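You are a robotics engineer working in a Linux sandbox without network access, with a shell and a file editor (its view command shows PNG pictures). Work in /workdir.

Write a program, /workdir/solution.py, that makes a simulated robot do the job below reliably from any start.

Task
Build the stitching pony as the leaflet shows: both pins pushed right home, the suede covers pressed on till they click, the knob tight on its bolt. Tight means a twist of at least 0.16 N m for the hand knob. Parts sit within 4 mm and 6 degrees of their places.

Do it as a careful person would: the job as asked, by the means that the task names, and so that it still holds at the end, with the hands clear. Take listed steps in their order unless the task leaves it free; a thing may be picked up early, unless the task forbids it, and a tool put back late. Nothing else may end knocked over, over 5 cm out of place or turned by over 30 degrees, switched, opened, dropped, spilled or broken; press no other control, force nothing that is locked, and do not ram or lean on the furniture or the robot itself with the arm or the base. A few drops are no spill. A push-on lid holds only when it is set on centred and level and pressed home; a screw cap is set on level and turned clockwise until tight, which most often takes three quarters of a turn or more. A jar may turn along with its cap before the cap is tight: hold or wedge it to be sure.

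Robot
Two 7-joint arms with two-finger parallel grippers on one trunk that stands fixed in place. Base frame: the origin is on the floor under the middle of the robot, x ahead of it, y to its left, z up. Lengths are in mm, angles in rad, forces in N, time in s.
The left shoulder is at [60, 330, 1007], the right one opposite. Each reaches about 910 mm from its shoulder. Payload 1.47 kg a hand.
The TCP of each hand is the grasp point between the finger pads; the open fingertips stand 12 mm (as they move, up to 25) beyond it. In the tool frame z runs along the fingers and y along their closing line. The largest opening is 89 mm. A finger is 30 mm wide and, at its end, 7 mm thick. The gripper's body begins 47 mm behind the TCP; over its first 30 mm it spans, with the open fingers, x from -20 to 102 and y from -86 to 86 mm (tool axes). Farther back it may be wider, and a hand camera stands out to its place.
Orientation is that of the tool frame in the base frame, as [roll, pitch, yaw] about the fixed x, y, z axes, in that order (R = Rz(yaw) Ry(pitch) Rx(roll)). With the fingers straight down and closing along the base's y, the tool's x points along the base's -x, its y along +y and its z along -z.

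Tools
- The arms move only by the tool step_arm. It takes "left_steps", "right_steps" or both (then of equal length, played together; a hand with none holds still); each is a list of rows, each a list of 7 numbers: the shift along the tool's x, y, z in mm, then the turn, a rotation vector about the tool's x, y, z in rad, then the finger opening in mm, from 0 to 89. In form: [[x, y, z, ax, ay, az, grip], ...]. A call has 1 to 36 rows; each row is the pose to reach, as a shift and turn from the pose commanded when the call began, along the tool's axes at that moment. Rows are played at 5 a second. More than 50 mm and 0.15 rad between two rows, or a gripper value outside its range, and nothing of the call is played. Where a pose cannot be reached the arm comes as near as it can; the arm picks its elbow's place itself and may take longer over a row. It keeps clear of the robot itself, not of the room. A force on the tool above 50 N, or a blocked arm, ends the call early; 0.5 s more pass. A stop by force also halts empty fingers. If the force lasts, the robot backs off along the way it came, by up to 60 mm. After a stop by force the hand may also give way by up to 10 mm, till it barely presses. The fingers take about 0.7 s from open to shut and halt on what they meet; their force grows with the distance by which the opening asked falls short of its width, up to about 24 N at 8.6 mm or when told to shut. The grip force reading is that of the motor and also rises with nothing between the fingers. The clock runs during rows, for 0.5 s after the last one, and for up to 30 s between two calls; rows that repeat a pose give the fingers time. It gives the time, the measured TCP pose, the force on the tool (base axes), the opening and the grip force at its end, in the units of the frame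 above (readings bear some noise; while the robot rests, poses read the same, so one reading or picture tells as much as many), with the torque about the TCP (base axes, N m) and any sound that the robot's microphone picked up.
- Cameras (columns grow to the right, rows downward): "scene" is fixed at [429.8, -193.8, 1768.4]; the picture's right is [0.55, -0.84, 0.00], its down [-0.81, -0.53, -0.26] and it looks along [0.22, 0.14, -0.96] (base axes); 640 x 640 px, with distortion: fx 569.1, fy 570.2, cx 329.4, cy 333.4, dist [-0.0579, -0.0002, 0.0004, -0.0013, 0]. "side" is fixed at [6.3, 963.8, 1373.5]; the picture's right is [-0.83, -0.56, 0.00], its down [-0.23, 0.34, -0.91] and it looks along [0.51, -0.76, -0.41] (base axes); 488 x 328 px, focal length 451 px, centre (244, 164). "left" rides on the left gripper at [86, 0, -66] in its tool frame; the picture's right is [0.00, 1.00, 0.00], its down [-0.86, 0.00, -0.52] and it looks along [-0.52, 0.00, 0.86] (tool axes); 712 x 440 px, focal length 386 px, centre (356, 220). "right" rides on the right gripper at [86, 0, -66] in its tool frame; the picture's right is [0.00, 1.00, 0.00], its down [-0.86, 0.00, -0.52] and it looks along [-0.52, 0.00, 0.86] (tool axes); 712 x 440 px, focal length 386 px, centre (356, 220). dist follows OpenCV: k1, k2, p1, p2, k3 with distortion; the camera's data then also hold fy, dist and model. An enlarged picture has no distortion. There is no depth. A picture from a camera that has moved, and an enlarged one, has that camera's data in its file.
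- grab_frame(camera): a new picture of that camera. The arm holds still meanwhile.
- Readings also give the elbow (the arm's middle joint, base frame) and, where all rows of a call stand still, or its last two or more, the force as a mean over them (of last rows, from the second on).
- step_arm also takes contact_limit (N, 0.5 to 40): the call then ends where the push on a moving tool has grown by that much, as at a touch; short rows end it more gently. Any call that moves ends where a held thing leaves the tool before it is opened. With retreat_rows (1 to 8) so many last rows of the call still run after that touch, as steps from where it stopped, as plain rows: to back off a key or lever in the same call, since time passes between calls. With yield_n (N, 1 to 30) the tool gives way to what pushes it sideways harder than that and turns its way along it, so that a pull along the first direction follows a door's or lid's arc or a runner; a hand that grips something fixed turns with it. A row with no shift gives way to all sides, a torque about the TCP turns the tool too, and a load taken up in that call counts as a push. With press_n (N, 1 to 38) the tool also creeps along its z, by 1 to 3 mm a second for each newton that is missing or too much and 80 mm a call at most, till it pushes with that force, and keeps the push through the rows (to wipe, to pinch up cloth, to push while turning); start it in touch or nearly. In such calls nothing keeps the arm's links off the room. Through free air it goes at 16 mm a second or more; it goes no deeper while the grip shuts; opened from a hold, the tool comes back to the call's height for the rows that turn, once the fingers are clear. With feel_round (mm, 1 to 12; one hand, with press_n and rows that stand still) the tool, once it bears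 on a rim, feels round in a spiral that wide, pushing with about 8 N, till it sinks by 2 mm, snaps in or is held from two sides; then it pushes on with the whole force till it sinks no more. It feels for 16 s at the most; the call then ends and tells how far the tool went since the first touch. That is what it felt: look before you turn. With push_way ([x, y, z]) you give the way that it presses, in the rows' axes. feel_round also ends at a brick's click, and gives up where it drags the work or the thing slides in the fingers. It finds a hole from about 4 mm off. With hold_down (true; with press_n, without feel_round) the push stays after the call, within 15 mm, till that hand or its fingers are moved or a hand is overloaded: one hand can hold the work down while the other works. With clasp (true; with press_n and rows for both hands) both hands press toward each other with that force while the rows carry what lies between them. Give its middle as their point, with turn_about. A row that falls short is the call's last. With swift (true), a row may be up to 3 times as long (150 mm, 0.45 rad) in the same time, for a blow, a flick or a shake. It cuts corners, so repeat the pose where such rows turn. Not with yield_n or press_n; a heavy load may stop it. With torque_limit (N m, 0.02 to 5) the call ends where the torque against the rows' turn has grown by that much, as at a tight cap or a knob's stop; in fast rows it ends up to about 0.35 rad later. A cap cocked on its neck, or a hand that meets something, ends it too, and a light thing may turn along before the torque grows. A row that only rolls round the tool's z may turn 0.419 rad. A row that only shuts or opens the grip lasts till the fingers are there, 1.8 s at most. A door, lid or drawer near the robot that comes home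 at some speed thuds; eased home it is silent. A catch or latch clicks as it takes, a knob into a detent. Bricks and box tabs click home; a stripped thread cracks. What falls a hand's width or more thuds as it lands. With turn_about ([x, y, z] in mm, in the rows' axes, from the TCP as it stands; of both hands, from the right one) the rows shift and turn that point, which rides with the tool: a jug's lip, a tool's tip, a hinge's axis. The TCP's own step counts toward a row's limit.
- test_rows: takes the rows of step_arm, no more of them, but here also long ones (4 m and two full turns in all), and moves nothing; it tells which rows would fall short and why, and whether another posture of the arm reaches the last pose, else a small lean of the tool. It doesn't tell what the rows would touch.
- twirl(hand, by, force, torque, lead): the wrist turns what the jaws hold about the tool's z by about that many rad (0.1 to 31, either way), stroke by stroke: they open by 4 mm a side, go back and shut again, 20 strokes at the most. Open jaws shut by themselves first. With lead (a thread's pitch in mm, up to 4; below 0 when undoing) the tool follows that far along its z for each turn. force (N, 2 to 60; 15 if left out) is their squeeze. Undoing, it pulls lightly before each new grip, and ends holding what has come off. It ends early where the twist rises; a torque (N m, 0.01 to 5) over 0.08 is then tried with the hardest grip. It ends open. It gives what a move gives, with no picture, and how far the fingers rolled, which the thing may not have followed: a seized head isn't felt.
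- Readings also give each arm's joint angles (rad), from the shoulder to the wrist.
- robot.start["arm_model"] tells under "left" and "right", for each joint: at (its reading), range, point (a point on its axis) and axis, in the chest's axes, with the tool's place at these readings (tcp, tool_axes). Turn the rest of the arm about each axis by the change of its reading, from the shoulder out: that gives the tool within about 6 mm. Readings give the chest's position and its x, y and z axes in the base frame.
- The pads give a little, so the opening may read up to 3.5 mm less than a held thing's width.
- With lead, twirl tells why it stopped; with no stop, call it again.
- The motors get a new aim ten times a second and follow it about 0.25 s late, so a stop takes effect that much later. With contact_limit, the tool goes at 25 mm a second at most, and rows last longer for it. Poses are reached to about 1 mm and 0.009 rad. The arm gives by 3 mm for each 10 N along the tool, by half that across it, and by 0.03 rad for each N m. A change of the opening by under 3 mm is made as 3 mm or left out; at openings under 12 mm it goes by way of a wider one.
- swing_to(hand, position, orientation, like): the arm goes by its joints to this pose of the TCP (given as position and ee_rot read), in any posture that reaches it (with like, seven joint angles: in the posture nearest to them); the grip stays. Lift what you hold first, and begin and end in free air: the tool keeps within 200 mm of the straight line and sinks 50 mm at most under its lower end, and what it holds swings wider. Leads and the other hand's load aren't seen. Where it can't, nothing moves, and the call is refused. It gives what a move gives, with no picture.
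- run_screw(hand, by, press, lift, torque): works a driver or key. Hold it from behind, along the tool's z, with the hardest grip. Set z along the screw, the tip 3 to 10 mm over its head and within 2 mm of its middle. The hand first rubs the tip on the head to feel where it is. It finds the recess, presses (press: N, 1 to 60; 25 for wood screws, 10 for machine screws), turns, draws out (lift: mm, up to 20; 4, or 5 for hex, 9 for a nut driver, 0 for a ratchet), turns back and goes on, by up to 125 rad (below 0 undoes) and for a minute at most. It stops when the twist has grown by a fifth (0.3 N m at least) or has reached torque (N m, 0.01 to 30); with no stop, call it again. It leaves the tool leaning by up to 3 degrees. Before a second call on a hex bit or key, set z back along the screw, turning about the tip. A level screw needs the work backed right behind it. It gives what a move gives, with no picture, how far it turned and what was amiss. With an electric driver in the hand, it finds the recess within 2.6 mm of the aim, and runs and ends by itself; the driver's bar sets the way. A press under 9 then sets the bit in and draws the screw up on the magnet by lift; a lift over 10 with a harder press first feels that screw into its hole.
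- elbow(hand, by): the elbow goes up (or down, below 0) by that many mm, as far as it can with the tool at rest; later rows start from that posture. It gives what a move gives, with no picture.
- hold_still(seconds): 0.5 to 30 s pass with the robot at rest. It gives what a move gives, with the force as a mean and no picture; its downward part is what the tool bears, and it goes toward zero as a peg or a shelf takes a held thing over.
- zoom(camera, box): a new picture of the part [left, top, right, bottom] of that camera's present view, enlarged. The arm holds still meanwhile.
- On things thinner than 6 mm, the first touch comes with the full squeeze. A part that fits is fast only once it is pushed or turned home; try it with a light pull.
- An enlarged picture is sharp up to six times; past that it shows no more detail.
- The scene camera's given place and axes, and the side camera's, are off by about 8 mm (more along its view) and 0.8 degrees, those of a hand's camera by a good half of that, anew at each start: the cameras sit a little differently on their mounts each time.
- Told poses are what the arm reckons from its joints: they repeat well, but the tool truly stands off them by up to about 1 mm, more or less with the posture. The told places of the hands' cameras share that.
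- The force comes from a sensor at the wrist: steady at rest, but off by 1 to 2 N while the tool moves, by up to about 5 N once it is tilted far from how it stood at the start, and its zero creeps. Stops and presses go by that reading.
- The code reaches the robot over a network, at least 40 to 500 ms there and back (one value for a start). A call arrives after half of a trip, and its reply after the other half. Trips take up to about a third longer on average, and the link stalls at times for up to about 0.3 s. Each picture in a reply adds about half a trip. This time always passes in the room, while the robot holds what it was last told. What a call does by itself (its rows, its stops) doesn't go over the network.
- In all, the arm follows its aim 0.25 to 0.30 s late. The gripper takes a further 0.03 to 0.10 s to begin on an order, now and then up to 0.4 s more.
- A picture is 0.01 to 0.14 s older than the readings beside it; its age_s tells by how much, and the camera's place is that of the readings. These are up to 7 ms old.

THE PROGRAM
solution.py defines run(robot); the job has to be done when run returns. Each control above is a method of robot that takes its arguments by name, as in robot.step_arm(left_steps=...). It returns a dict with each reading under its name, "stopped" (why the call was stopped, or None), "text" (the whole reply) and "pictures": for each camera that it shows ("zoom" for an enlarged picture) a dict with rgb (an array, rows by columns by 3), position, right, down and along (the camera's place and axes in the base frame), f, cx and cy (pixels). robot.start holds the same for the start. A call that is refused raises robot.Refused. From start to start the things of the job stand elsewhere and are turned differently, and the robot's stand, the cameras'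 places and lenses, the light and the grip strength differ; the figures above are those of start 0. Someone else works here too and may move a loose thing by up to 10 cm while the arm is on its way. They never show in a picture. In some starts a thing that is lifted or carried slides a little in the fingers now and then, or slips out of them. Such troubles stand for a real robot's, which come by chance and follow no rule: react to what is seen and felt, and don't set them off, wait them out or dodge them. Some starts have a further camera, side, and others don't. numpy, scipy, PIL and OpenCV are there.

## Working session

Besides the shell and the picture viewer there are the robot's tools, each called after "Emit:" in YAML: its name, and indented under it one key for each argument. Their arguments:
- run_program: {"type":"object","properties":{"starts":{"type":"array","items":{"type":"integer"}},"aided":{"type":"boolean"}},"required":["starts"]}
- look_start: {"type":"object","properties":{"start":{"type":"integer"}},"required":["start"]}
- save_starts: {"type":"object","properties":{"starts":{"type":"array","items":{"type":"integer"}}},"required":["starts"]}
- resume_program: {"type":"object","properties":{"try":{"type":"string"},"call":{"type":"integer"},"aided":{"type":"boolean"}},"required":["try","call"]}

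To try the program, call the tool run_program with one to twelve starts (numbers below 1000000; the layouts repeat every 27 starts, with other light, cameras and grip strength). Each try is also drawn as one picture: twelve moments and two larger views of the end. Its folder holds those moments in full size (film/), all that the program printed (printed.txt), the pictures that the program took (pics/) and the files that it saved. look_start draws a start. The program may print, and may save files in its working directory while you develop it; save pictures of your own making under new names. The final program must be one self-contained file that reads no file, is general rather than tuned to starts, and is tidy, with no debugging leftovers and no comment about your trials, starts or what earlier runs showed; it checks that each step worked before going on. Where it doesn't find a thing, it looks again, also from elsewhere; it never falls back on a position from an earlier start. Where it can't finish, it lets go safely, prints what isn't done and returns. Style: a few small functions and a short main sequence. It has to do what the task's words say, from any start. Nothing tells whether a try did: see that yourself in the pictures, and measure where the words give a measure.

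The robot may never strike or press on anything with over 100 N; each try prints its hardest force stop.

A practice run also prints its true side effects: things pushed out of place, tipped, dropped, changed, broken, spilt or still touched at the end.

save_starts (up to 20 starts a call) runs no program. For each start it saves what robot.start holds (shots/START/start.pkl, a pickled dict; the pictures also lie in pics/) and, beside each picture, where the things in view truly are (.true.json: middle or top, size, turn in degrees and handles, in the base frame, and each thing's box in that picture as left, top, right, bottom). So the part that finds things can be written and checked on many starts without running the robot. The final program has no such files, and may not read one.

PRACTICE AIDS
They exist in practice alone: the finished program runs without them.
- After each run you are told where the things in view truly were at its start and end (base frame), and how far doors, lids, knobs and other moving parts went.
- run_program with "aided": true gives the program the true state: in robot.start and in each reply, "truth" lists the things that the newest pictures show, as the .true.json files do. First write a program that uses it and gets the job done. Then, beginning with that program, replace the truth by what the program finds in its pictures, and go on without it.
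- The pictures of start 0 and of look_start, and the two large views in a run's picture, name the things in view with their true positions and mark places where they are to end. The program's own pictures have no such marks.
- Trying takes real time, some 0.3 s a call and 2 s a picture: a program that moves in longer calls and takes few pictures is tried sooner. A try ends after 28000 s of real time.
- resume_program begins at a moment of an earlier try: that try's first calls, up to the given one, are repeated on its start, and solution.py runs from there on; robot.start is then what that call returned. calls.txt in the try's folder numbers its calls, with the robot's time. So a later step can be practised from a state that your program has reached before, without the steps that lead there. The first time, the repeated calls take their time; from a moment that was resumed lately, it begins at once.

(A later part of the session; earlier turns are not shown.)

View /tmp/m.jpg

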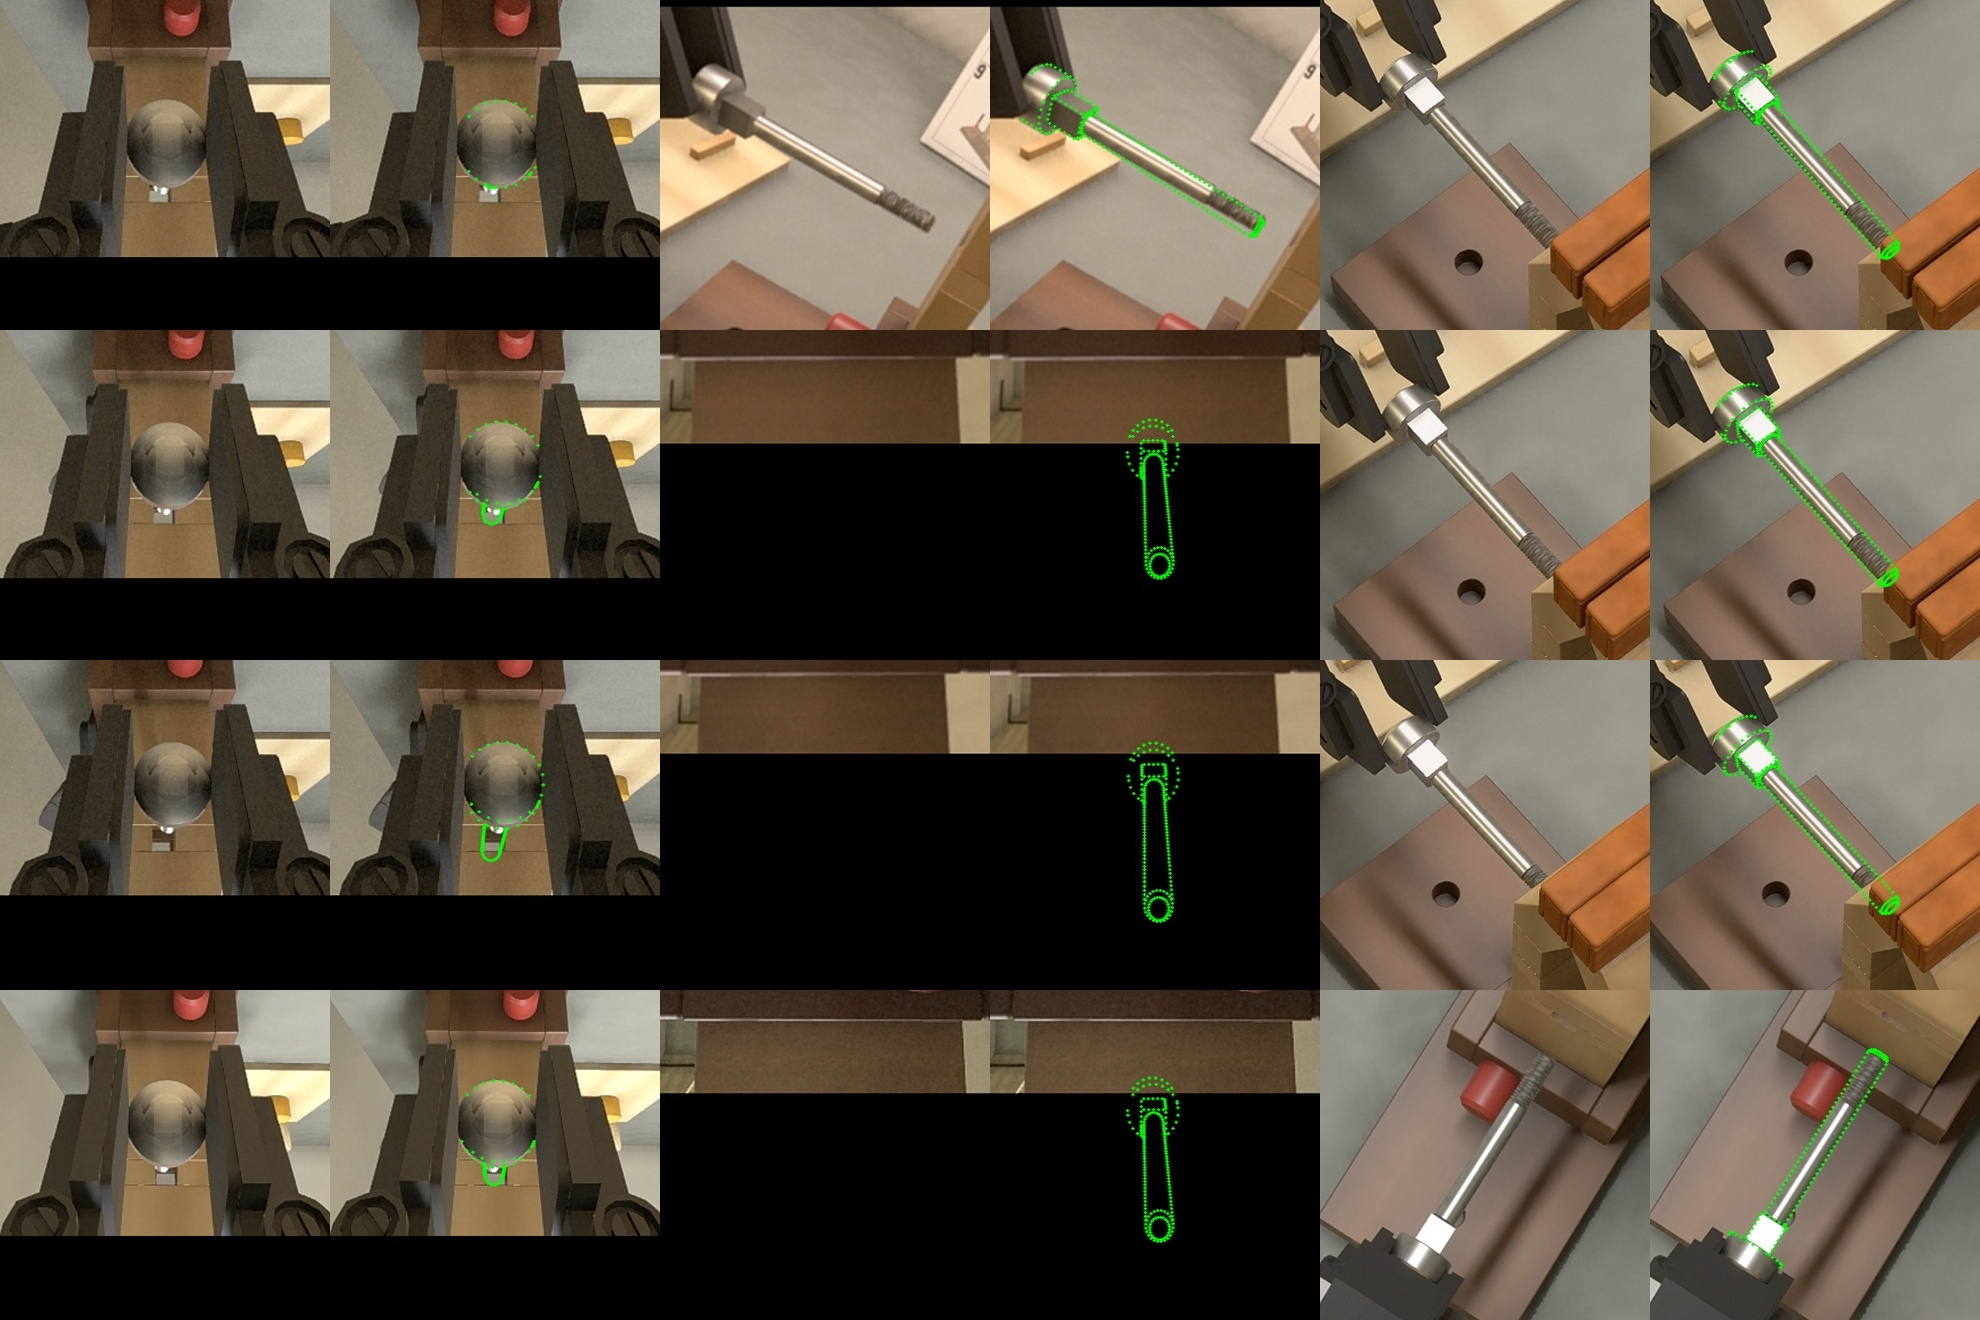

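```bash
cd /workdir; wc -l src/*.py
```

```text
   238 src/a_geometry.py
   101 src/b_parts.py
   150 src/c_vision.py
   239 src/d_find.py
    84 src/e_kinematics.py
   298 src/f_arms.py
   126 src/g_grasps.py
   151 src/h_look.py
   206 src/i_seats.py
   135 src/j_hands.py
   183 src/k_fitting.py
   135 src/z_main.py
  2046 total
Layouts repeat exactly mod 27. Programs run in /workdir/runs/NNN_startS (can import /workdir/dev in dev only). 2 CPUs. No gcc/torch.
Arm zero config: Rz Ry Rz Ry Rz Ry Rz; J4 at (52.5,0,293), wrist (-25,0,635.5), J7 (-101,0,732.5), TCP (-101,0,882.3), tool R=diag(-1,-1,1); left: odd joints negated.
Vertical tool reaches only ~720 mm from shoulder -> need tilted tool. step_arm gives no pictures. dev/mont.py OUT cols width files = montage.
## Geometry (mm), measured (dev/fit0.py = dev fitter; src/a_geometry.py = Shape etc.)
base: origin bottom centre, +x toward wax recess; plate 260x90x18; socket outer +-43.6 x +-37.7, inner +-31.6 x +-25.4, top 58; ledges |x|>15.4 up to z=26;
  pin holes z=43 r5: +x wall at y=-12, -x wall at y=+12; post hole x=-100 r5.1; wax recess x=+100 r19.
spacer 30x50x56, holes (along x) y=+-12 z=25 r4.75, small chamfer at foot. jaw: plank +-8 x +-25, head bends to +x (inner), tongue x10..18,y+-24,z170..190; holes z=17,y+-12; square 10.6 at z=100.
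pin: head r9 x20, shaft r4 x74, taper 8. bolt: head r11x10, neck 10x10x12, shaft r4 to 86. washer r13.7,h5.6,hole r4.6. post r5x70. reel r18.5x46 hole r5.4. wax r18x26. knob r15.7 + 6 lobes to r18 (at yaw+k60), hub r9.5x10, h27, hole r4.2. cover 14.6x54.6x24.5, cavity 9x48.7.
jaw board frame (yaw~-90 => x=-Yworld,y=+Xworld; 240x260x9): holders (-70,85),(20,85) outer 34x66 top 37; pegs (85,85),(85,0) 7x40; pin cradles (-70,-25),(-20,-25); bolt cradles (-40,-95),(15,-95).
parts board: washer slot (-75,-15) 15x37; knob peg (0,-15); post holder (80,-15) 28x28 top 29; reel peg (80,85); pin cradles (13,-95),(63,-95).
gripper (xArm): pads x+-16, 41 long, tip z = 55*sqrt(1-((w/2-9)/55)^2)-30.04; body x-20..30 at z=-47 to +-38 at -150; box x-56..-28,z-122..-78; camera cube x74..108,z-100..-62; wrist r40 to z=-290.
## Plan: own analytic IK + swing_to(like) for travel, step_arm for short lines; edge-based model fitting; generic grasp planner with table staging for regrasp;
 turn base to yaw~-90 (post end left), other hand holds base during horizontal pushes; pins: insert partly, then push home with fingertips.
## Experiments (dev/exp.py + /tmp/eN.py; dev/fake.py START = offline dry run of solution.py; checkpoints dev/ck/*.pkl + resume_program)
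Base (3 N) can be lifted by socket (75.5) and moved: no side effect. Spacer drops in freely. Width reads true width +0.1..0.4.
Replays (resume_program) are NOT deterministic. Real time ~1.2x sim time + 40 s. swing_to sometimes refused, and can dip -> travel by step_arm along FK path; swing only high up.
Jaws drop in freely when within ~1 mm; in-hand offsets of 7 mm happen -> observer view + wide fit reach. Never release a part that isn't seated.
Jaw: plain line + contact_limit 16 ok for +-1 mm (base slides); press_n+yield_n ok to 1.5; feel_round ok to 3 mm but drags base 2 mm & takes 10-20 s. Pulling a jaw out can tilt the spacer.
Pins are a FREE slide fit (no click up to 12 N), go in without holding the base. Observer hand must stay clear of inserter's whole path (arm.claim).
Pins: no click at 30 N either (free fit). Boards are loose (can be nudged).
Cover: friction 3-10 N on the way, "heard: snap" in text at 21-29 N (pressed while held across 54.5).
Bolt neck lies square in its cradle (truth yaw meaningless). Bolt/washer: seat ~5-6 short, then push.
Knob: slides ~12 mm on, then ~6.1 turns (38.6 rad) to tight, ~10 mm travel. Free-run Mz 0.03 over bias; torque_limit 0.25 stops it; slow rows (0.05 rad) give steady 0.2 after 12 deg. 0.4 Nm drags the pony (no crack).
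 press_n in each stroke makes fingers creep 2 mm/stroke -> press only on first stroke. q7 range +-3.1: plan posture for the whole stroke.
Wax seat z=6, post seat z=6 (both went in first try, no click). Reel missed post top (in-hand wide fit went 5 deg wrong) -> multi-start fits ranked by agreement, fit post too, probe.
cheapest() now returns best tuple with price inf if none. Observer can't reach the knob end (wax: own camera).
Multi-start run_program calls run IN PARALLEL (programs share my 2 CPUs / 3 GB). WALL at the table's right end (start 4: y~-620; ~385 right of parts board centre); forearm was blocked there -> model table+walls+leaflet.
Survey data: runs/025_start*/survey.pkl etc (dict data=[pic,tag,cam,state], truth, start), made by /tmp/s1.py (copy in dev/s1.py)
Table axis-aligned, 1350x800; right wall y = (mid between boards) - 675 +-15 (worst -620); leaflet = A-frame 420 wide, foot x 750-920, yaw +-15.
```

```bash
cd /workdir; cat src/j_hands.py
```

```text
# ---------------------------------------------------------------- taking, measuring and letting go

NUDGED = trust((0.004, 0.004, 0.03), (2, 2, 1))
DRIFT = trust(0.003, 1.5)
FINE = (4, 2.5, 1.5, 1.2)


def recheck(cell, thing, views, weight, poses=()):
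    """Correct a thing's pose by the views, and make sure that it is still there, or clearly at one of the other poses."""
    copy, others = cell.looks_of(thing)
    copy = best_fit([copy, *map(copy.at, poses)], views, weight, FINE, others, lead=12).thing
    lenses = {view.lens: DRIFT for view in views if view.lens.kind == "own lens" and thing.kind in ("base", *BOARDS)}
    fit({copy: weight, **lenses}, views, (6, *FINE) if lenses else FINE[1:], others)
    if (confirmed(copy, views, others) - 0.42).sum() < -5:
        thing.sure = thing.place is not None
        raise Trouble(f"the {thing.kind} isn't where it was")
    cell.move(thing, copy.T)


def see_load(arm, views, seat):
    """Measure how the load sits between the fingers: about as it did, unless its own camera and all views together clearly show that it has slid."""
    thing, pads, others = arm.load, (fingertip(arm.span) - 8) * Z, arm.cell.known(arm.load)
    slips = [np.eye(4)] + [turn(s * angle * Y, pads) for s in SIDES for angle in (0.15, 0.35)]
    slips += [shift(6 * s * way) for s in SIDES for way in (X, Z)]
    slips += [shift(by * unit(arm.T[2, :3] * (-1, 0, -1))) for by in range(12, 45, 7) if thing.kind == "jaw"]
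    slips += [turn(0.08 * s * way, pads) for s in SIDES for way in (X, Z) if thing.kind in ("pin", "cover", "bolt")]
    skew = 0.003 if thing.kind in ("spacer", "jaw") else 0.03
    weight = trust((skew, 0.12, skew), (3, 0.5, 3), arm.T, apply(arm.T, pads) - thing.middle)
    kept = best_fit([thing.at(thing.T)], views, 20 * weight, FINE, others)
    slid = best_fit([thing.at(arm.T @ slip @ arm.hold) for slip in slips], views, weight, FINE, others, thing)
    possible = seat.short(slid.thing) < np.inf or gap(apply(slid.thing.T, thing.shape.skin), others).min() > -3
    own = [(confirmed(match.thing, views[:1], others) - 0.45).sum() for match in (kept, slid)]
    clear = min(slid.evidence - kept.evidence, own[1] - own[0]) > (8 if len(views) > 1 else 30)
    thing.T = (slid if possible and clear else kept).thing.T
    arm.carry(thing)


def see_seat(arm, seat):
    """Measure the seat's carrier and host in new pictures, and give these."""
    cell, views, mouth = arm.cell, [arm.picture()], seat.mouth(seat.T)
    if seat.carrier:
        views += [] if arm.other.parked else [arm.other.picture()]
        if in_sight(mouth[None], cell.scene.eye, arm.body()[:2] + arm.other.body()[:2], 5)[0]:
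            views.append(cell.picture(mouth, 120))
        for view in views[1:]:
            view.lens = Thing("own lens", view.lens.T, view.lens.shape)
        recheck(cell, seat.carrier, views, NUDGED, [shift(by * seat.axis) @ seat.carrier.T for by in (6, 12) if seat.steady])
    if seat.host is not seat.carrier:
        host, play = seat.host, 2 if seat.host.kind == "bolt" else 1
        host.T = seat.carrier.T @ host.place
        slides = [host.T @ shift(-by * Z) for by in (2, 5, 8, 12) if host.kind == "bolt" and arm.other.span is None]
        recheck(cell, host, views, trust(0.015 * play, 0.5 * play, lever=host.T[:3, 3] - host.middle), slides)
    return views


def see_rest(cell, thing, seat, views):
    """Measure how far a part stands out of its seat. It can only be in line with it, and no deeper than home unless it is a screw."""
    home, deepest = seat.T @ frame(Z, (inv(seat.T) @ thing.T)[:3, 0]), -10 * (thing.kind == "knob")
    home = min(home @ SYMMETRIES[thing.kind], key=lambda T: norm(rotvec(inv(T) @ thing.T)))
    short = max((apply(home, thing.shape.middle) - thing.middle) @ seat.axis, deepest)
    thing.T, *poses = [shift(-by * seat.axis) @ home for by in (short, *np.arange(deepest, seat.depth, 4))]
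    recheck(cell, thing, views, trust(0.02, 1), poses)


def see_sunk(cell, thing, seats):
    """If a part reaches into its hole or over its peg, measure it from the side. Gives whether it is seen there."""
    overlap = -gap(apply(thing.T, thing.shape.skin), cell.built("base", *RESTS), table=False).min()
    for seat in seats:
        if overlap > 1 and norm(np.cross(apply(seat.T, thing.shape.middle) - thing.middle, seat.axis)) < 9:
            thing.sure = True
            with contextlib.suppress(Trouble):
                see_rest(cell, thing, seat, looks(nearer_arm(cell, thing), thing.middle, 180, ((-1, -0.2, 0.4), (-1, 0.3, 0.9))))
            return thing.sure


def watch(arm, seat):
    """Bring the idle hand's camera to where it sees the seat's mouth from the side that the working hand's camera can't tell."""
    mouth, side = seat.mouth(seat.T), arm.T[:3, 1] if seat.axis[2] < -0.5 else np.cross(Z, seat.axis)
    side = unit(side * (1, 1, 0)) * np.sign(side @ (arm.other.chain.shoulder - mouth))
    with contextlib.suppress(Trouble):
        arm.other.look(mouth - 12 * seat.axis, 190, side + 0.45 * Z + 0.5 * unit(arm.T[:3, 2] * (1, 1, 0)) * (not seat.steady))


def grip(plan, thing):
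    """Shut the hand on a thing as planned, after a last look at it."""
    arm, grasp = plan.arm, inv(thing.T) @ plan.start
    arm.open(opening(plan.width))
    arm.go(*plan.source.path(plan.start), but=[thing])
    recheck(arm.cell, thing, [arm.picture()], trust(0.02, 1))
    tool = thing.T @ grasp
    arm.line(tool @ shift(0, 0, -30), 20) or arm.line(tool, 4, contact_limit=7)
    if norm((arm.T - tool)[:3, 3]) < 3:
        arm.open(0)
        if abs(arm.width - plan.width) < 3.5:
            arm.span = arm.width
            return grasp
    arm.open(opening(plan.width))
    arm.line(tool @ shift(0, 0, -HOVER), 15)
    raise Trouble(f"the {arm.name} hand got no good hold on the {thing.kind}")


def pick(plan, thing):
    arm = plan.arm
    arm.other.park()
    grasp = grip(plan, thing)
    thing.T = arm.T @ inv(grasp)
    arm.carry(thing)
    if stopped := arm.line(shift(plan.source.way) @ arm.aim, 8):
        raise Trouble(f"the {thing.kind} doesn't come free: {stopped}")


def steady(arm, thing):
    """Hold a part of the pony, with the fingers side by side so that they don't lift it. The bolt is held right home."""
    station = Station(arm, thing, thing.T, 0 * Z)
    station.prices += 3 * np.abs(station.tools[..., 2, 1])
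    if not (plan := cheapest([(station, station)])):
        raise Trouble(f"the {arm.name} hand can't get at the {thing.kind}")
    before = thing.T
    grip(plan, thing)
    arm.reserve(arm.T)
    if thing.kind == "bolt":
        home = arm.cell.base.T @ thing.place
        arm.line(shift((0.5 - (inv(home) @ thing.T)[2, 3]) * home[:3, 2]) @ arm.aim, 2)
    else:
        arm.cell.move(thing, before)


def let_go(arm):
    width, arm.span = arm.span, None
    arm.carry(None)
    arm.open(opening(width))
    arm.line(arm.aim @ shift(0, 0, -HOVER), 12)
    arm.reserve()
```

```bash
cd /workdir; cat src/z_main.py src/k_fitting.py
```

```text
# ---------------------------------------------------------------- the job

ORDER = ("spacer", "jaw", "jaw", "pin", "pin", "cover", "cover", "bolt", "washer", "knob", "wax", "post", "reel")


def stage_load(arm, lift):
    """Put the load on a free spot that this hold can serve, letting go so high above it."""
    thing, choice, seats = arm.load, (inv(arm.hold)[None], np.array([arm.span]), np.zeros(1)), {}
    for seat in stages(arm.cell, thing):
        seat.place = shift(0, 0, lift) @ seat.place
        seats[station := seat.station(arm, thing, choice)] = seat
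        station.prices += seat.price / 2
    if seats and (plan := cheapest([(station, station) for station in seats])):
        put(plan, seats[plan.target])


def set_down(arm):
    """Put the load on a free spot, or failing that right below."""
    for lift in (0, 6, 14):
        with contextlib.suppress(Trouble):
            if arm.load:
                stage_load(arm, lift)
    if arm.load:
        if "reach" in (arm.line(shift(0, 0, TABLE - arm.T[2, 3]) @ arm.aim, 4, contact_limit=5) or ""):
            raise Trouble(f"there is no place to put the {arm.load.kind} down")
        let_go(arm)


def clear_hands(cell):
    """Let go of everything safely and park the arms."""
    for arm in sorted(cell.arms, key=lambda arm: bool(arm.load)):
        arm.reserve()
        if arm.span is not None and (not arm.load or arm.load.fast):
            let_go(arm)
        elif not arm.parked:
            arm.back_off()
        if arm.load:
            set_down(arm)
        with contextlib.suppress(Trouble):
            arm.park()
    for arm in cell.arms:
        arm.park()


def fetch(cell, thing, seats):
    """Move a part to one of the seats; failing that, to a stage for a new grasp, or else make room round it. Gives the seat."""
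    other = burden(cell, thing)
    found = not other and plan_move(cell, thing, seats)
    if not found and (other := other or neighbour(cell, thing)):
        locate(cell, thing := other)
        found = plan_move(cell, thing, [])
    if not found:
        raise Trouble(f"no hand can get at the {thing.kind}")
    pick(found[0], thing)
    put(*found)
    return found[1]


def lay_base(cell):
    """Turn the base so that each hand can work on one of its ends. Gives whether it lies so."""
    locate(cell, cell.base)
    seats = base_seats(cell)
    if base_price(cell, cell.base.T) < seats[0].price + 1.5:
        cell.base.place = np.eye(4)
        return True
    fetch(cell, cell.base, seats)


def is_home(thing, seat):
    if thing.kind == "knob":
        return seat.short(thing) < -5
    return thing.fast if thing.kind == "cover" else seat.short(thing) < (7 if thing.kind in ("bolt", "washer") else 3.5)


def install(cell, kind):
    """Work on the next loose part of this kind. Gives whether it is built."""
    thing, seats = next_part(cell, kind)
    cell.snapping = thing if kind == "cover" else None
    if not see_sunk(cell, thing, seats):
        locate(cell, thing)
        see_sunk(cell, thing, seats)
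    seat = min(seats, key=lambda seat: seat.short(thing))
    if not thing.fast and (kind == "knob" or not is_home(thing, seat) and seat.short(thing) > ENOUGH.get(kind, 0)):
        if (seat := fetch(cell, thing, seats)) not in seats:
            return False
    if kind == "knob":
        tighten(cell, thing, seat)
    elif kind in ENOUGH and not thing.fast and (kind == "cover" or seat.short(thing) > 1.5) and seat.short(thing) < ENOUGH[kind] + 3:
        press(cell, thing, seat)
    if not is_home(thing, seat):
        raise Trouble(f"the {kind} isn't home")
    if kind != "knob":
        thing.T = cell.base.T @ seat.place
    cell.add(thing, seat.place)
    return True


def build(cell, kind):
    """Work toward one more part of this kind, on a base that lies well. Gives whether it is built."""
    return (cell.built("base") or lay_base(cell)) and install(cell, kind)


def persist(cell, step, *arguments):
    """Repeat a step until it tells that it is done, and start afresh after each trouble."""
    troubled = False
    for _ in range(14):
        try:
            if troubled:
                clear_hands(cell)
                if cell.built(*RESTS):
                    locate(cell, cell.base)
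                elif cell.built("base"):
                    cell.base.place = None
            troubled = False
            if step(cell, *arguments):
                return
        except Trouble as trouble:
            print(f"Starting this step afresh: {trouble}")
            troubled = True
    raise Trouble("it failed too often")


def run(robot):
    cell = Cell(robot)
    try:
        persist(cell, survey)
        for kind in ORDER:
            persist(cell, build, kind)
        print("The pony is built.")
    except Trouble as trouble:
        print(f"Stopped, as {trouble}. Not done:", ", ".join(ORDER[len(cell.built(*RESTS)):]))
    with contextlib.suppress(Trouble):
        clear_hands(cell)


# ---------------------------------------------------------------- fitting parts

PROBES = np.vstack([0 * Z, ring(1.3, 0, 5)[[0, 2, 4, 1, 3]], ring(2.5, 0, 7)[[3, 0, 4, 1, 5, 2, 6]]])
TWISTS = rad([0, 4, -4, 0, 8, -8, 12, -12, 17, -17, 22, -22, 0])
ENOUGH = {"pin": 20, "cover": 10, "bolt": 6}  # how far a part that has gone in may still stand out, if not 5 mm
FIRM = 35
PITCH, TIGHT = 1.5, 0.28


def push(arm, tool, axis, force, pace=1.6):
    """Go along the axis through the tool pose until the push has grown by the force. A hand that gives way to it is sent back."""
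    anchor = arm.other.aim
    if arm.line(shift((4 + 0.3 * force) * axis) @ tool, pace, contact_limit=force) and arm.other.span is not None:
        arm.other.line(anchor, 2)


def wiggle(arm, tool, axis):
    """Circle outward and back round the tool pose, so that a close fit that bears on its rim finds the hole."""
    shares = np.linspace(-1, 1, 72)
    spiral = 2.5 * (1 - np.abs(shares))[:, None] * np.c_[np.cos(28 * shares), np.sin(28 * shares), 0 * shares]
    arm.line(tool, 2)
    arm.play([shift(point) @ tool for point in apply(frame(axis, X), spiral)])


def click(arm, thing, tool, axis, reach):
    """Push on past the tool pose, bit by bit, until the part clicks or the push is firm. Gives whether it came to that."""
    for depth in range(6, reach, 3):
        if arm.line(shift(depth * axis) @ tool, 1.5) or thing.fast or -arm.read("force") @ axis > FIRM:
            return True


def screw(arm, angle, pace, lead=PITCH, **options):
    """Roll the tool by the angle, following the thread. Gives how far it turned, and whether that was stopped."""
    start, angles = arm.aim, np.linspace(0, angle, int(abs(angle) / pace) + 2)[1:]
    stopped = arm.play([start @ turn(a * Z) @ shift(0, 0, lead * a / 2 / np.pi) for a in angles], **options)
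    return rotvec(inv(start) @ arm.aim)[2], bool(stopped)


def start_thread(arm, idle):
    """Turn the knob under a light push. Gives whether a light pull then shows that the thread has taken it."""
    turned, _ = screw(arm, STROKE, 0.2, press_n=5)
    arm.line(arm.aim @ shift(0, 0, -13), 1.5)
    arm.load.fast = (arm.read("force") - idle) @ arm.T[:3, 2] > 3
    if arm.load.fast:
        arm.line(arm.aim @ shift(0, 0, 8), 2)
    else:
        screw(arm, -turned, 0.3)
    return arm.load.fast


def insert(arm, seat, aim):
    """Push the load into its seat; where it bears on a rim, measure again and try a little to the side."""
    thing, short, twists = arm.load, seat.depth, iter(TWISTS)
    enough, force = (ENOUGH.get(thing.kind, 5), 10 if thing.kind == "cover" else 6) if seat.host else (5, 6)
    for probe in PROBES[:2 if not seat.host else 6 if thing.kind == "cover" else None]:
        see_load(arm, see_seat(arm, seat), seat)
        deep = short < seat.depth - 20
        twist = turn(next(twists) * seat.axis, seat.T[:3, 3]) if thing.kind == "bolt" and deep else np.eye(4)
        tool = shift(apply(frame(seat.axis, X), probe) / (1 + deep)) @ twist @ aim()
        leeway = enough - 3 if seat.host and thing.kind in ("pin", "bolt") else seat.spare
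        if gap(apply(shift(-leeway * seat.axis) @ tool, hand_points(arm.width, 4)), arm.obstacles()).min() < -2:
            raise Trouble(f"the {thing.kind} sits askew in the hand")
        arm.line(shift(-(short + 4) * seat.axis) @ tool, 6)
        idle = arm.read("force")
        if deep and seat.steady:
            wiggle(arm, shift((2 - short) * seat.axis) @ tool, seat.axis)
        push(arm, tool, seat.axis, force)
        if seat.short(thing) < enough:
            see_load(arm, see_seat(arm, seat), seat)
        if seat.short(thing) < enough and not (seat.steady and thing.kind == "knob" and not start_thread(arm, idle)):
            return
        short = min((apply(seat.T, thing.shape.middle) - thing.middle) @ seat.axis, seat.depth + 1)
        arm.line(shift(-4 * seat.axis) @ arm.aim, 3)
    raise Trouble(f"the {thing.kind} doesn't go in")


def put(plan, seat):
    """Carry the load to its seat and fit it there, while the other hand holds against a sideways push."""
    arm, thing = plan.arm, plan.arm.load
    spin = min(SYMMETRIES[thing.kind], key=lambda S: norm(rotvec(inv(seat.T @ S) @ plan.end @ arm.hold)))

    def aim():
        return seat.T @ spin @ inv(arm.hold)

    arm.go(*plan.target.path(aim())[::-1])
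    arm.reserve(*plan.target.path(aim()))
    if seat.host:
        watch(arm, seat)
    if seat.steady:
        see_load(arm, see_seat(arm, seat), seat)
        steady(arm.other, seat.steady)
    try:
        insert(arm, seat, aim)
        if seat.host and thing.kind == "cover":
            click(arm, thing, aim(), seat.axis, 22)
    except Trouble:
        if arm.load:
            arm.line(plan.target.path(aim())[-1], 5)
        raise
    withdraw(arm, thing, seat)


def withdraw(arm, thing, seat):
    """Take both hands off, and look where the part has come to rest."""
    for hand in (arm, arm.other):
        if hand.span is not None:
            let_go(hand)
    if seat.carrier:
        see_rest(arm.cell, thing, seat, see_seat(arm, seat))


def pokes(thing, seat):
    """The poses of the shut hand, in the part's frame, at which the fingertips bear on the middle of the part's back."""
    axis, tools = seat.T[:3, :3].T @ seat.axis, []
    back = thing.shape.middle + axis * ((thing.shape.corners - thing.shape.middle) @ axis).min()
    for way, spin in itertools.product(np.vstack([Z, ring(0.35, 1, 8), ring(0.7, 1, 8)]), spins(12)):
        T = frame(axis, X + Y) @ frame(way, X) @ spin
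        tips = apply(T, fingers(0).corners)
        tools.append(shift(back - tips[tips @ axis > (tips @ axis).max() - 0.4].mean(0)) @ T)
    return np.array(tools), np.zeros(len(tools)), 6 * (1 - np.array(tools)[:, :3, 2] @ axis)


def press(cell, thing, seat):
    """Push a part right home with the fingertips."""
    stations = [seat.station(arm, thing, pokes(thing, seat)) for arm in seat.arms]
    if not (plan := cheapest([(station, station) for station in stations])):
        raise Trouble(f"no hand can press on the {thing.kind}")
    arm, hover, poke, short = plan.arm, plan.start @ shift(0, 0, -HOVER), inv(seat.T) @ plan.start, seat.short(thing)
    arm.other.park()
    arm.open(0)
    arm.go(hover, plan.start)
    arm.reserve(hover, plan.start)
    if seat.steady:
        steady(arm.other, seat.steady)
    see_seat(arm, seat)
    tool = seat.T @ poke
    before = shift(-(STANDOFF + max(short, 0)) * seat.axis) @ tool
    arm.line(before, 15)
    push(arm, tool, seat.axis, 10, 1)
    firm = thing.kind == "cover" and click(arm, thing, tool, seat.axis, 34)
    thing.T = shift((arm.T - tool)[:3, 3]) @ seat.T
    arm.line(before, 5)
    arm.line(hover, 15)
    arm.reserve()
    withdraw(arm, thing, seat)
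    thing.fast = thing.fast or bool(firm) and seat.short(thing) < 3.5


def twist_tight(arm):
    """Turn the held knob stroke by stroke, slowly once it is snug, until the wrist feels the twist."""
    snug, idle = False, arm.read("moment")
    for _ in range(30):
        turned = 0
        while turned < STROKE - 0.03:
            angle, stopped = screw(arm, 0.08, 0.045) if snug else screw(arm, STROKE - turned, 0.3, torque_limit=0.15)
            turned, snug, twist = turned + angle, snug or stopped, (idle - arm.read("moment")) @ arm.T[:3, 2]
            if twist > TIGHT:
                return
        arm.open(opening(arm.span))
        screw(arm, -turned, 0.4, 0)
        snug, idle = twist > 0.1, arm.read("moment")
        arm.open(0)
        if abs(arm.width - arm.span) > 5:
            raise Trouble("the hand lost its hold on the knob")
    raise Trouble("the knob doesn't get tight")


def tighten(cell, knob, seat):
    """Screw the knob tight while the other hand holds the bolt's head."""
    (arm,), spin = seat.arms, inv(seat.T) @ knob.T
    knob.T = seat.T @ frame(Z, spin[:3, 0], spin[2, 3] * Z)
    steady(arm.other, seat.steady)
    station = seat.station(arm, knob, T=knob.T)
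    if not (plan := cheapest([(station, station)])):
        raise Trouble("no hand can get at the knob")
    grasp = grip(plan, knob)
    try:
        twist_tight(arm)
    finally:
        knob.T = arm.T @ inv(grasp)
    withdraw(arm, knob, seat)
```

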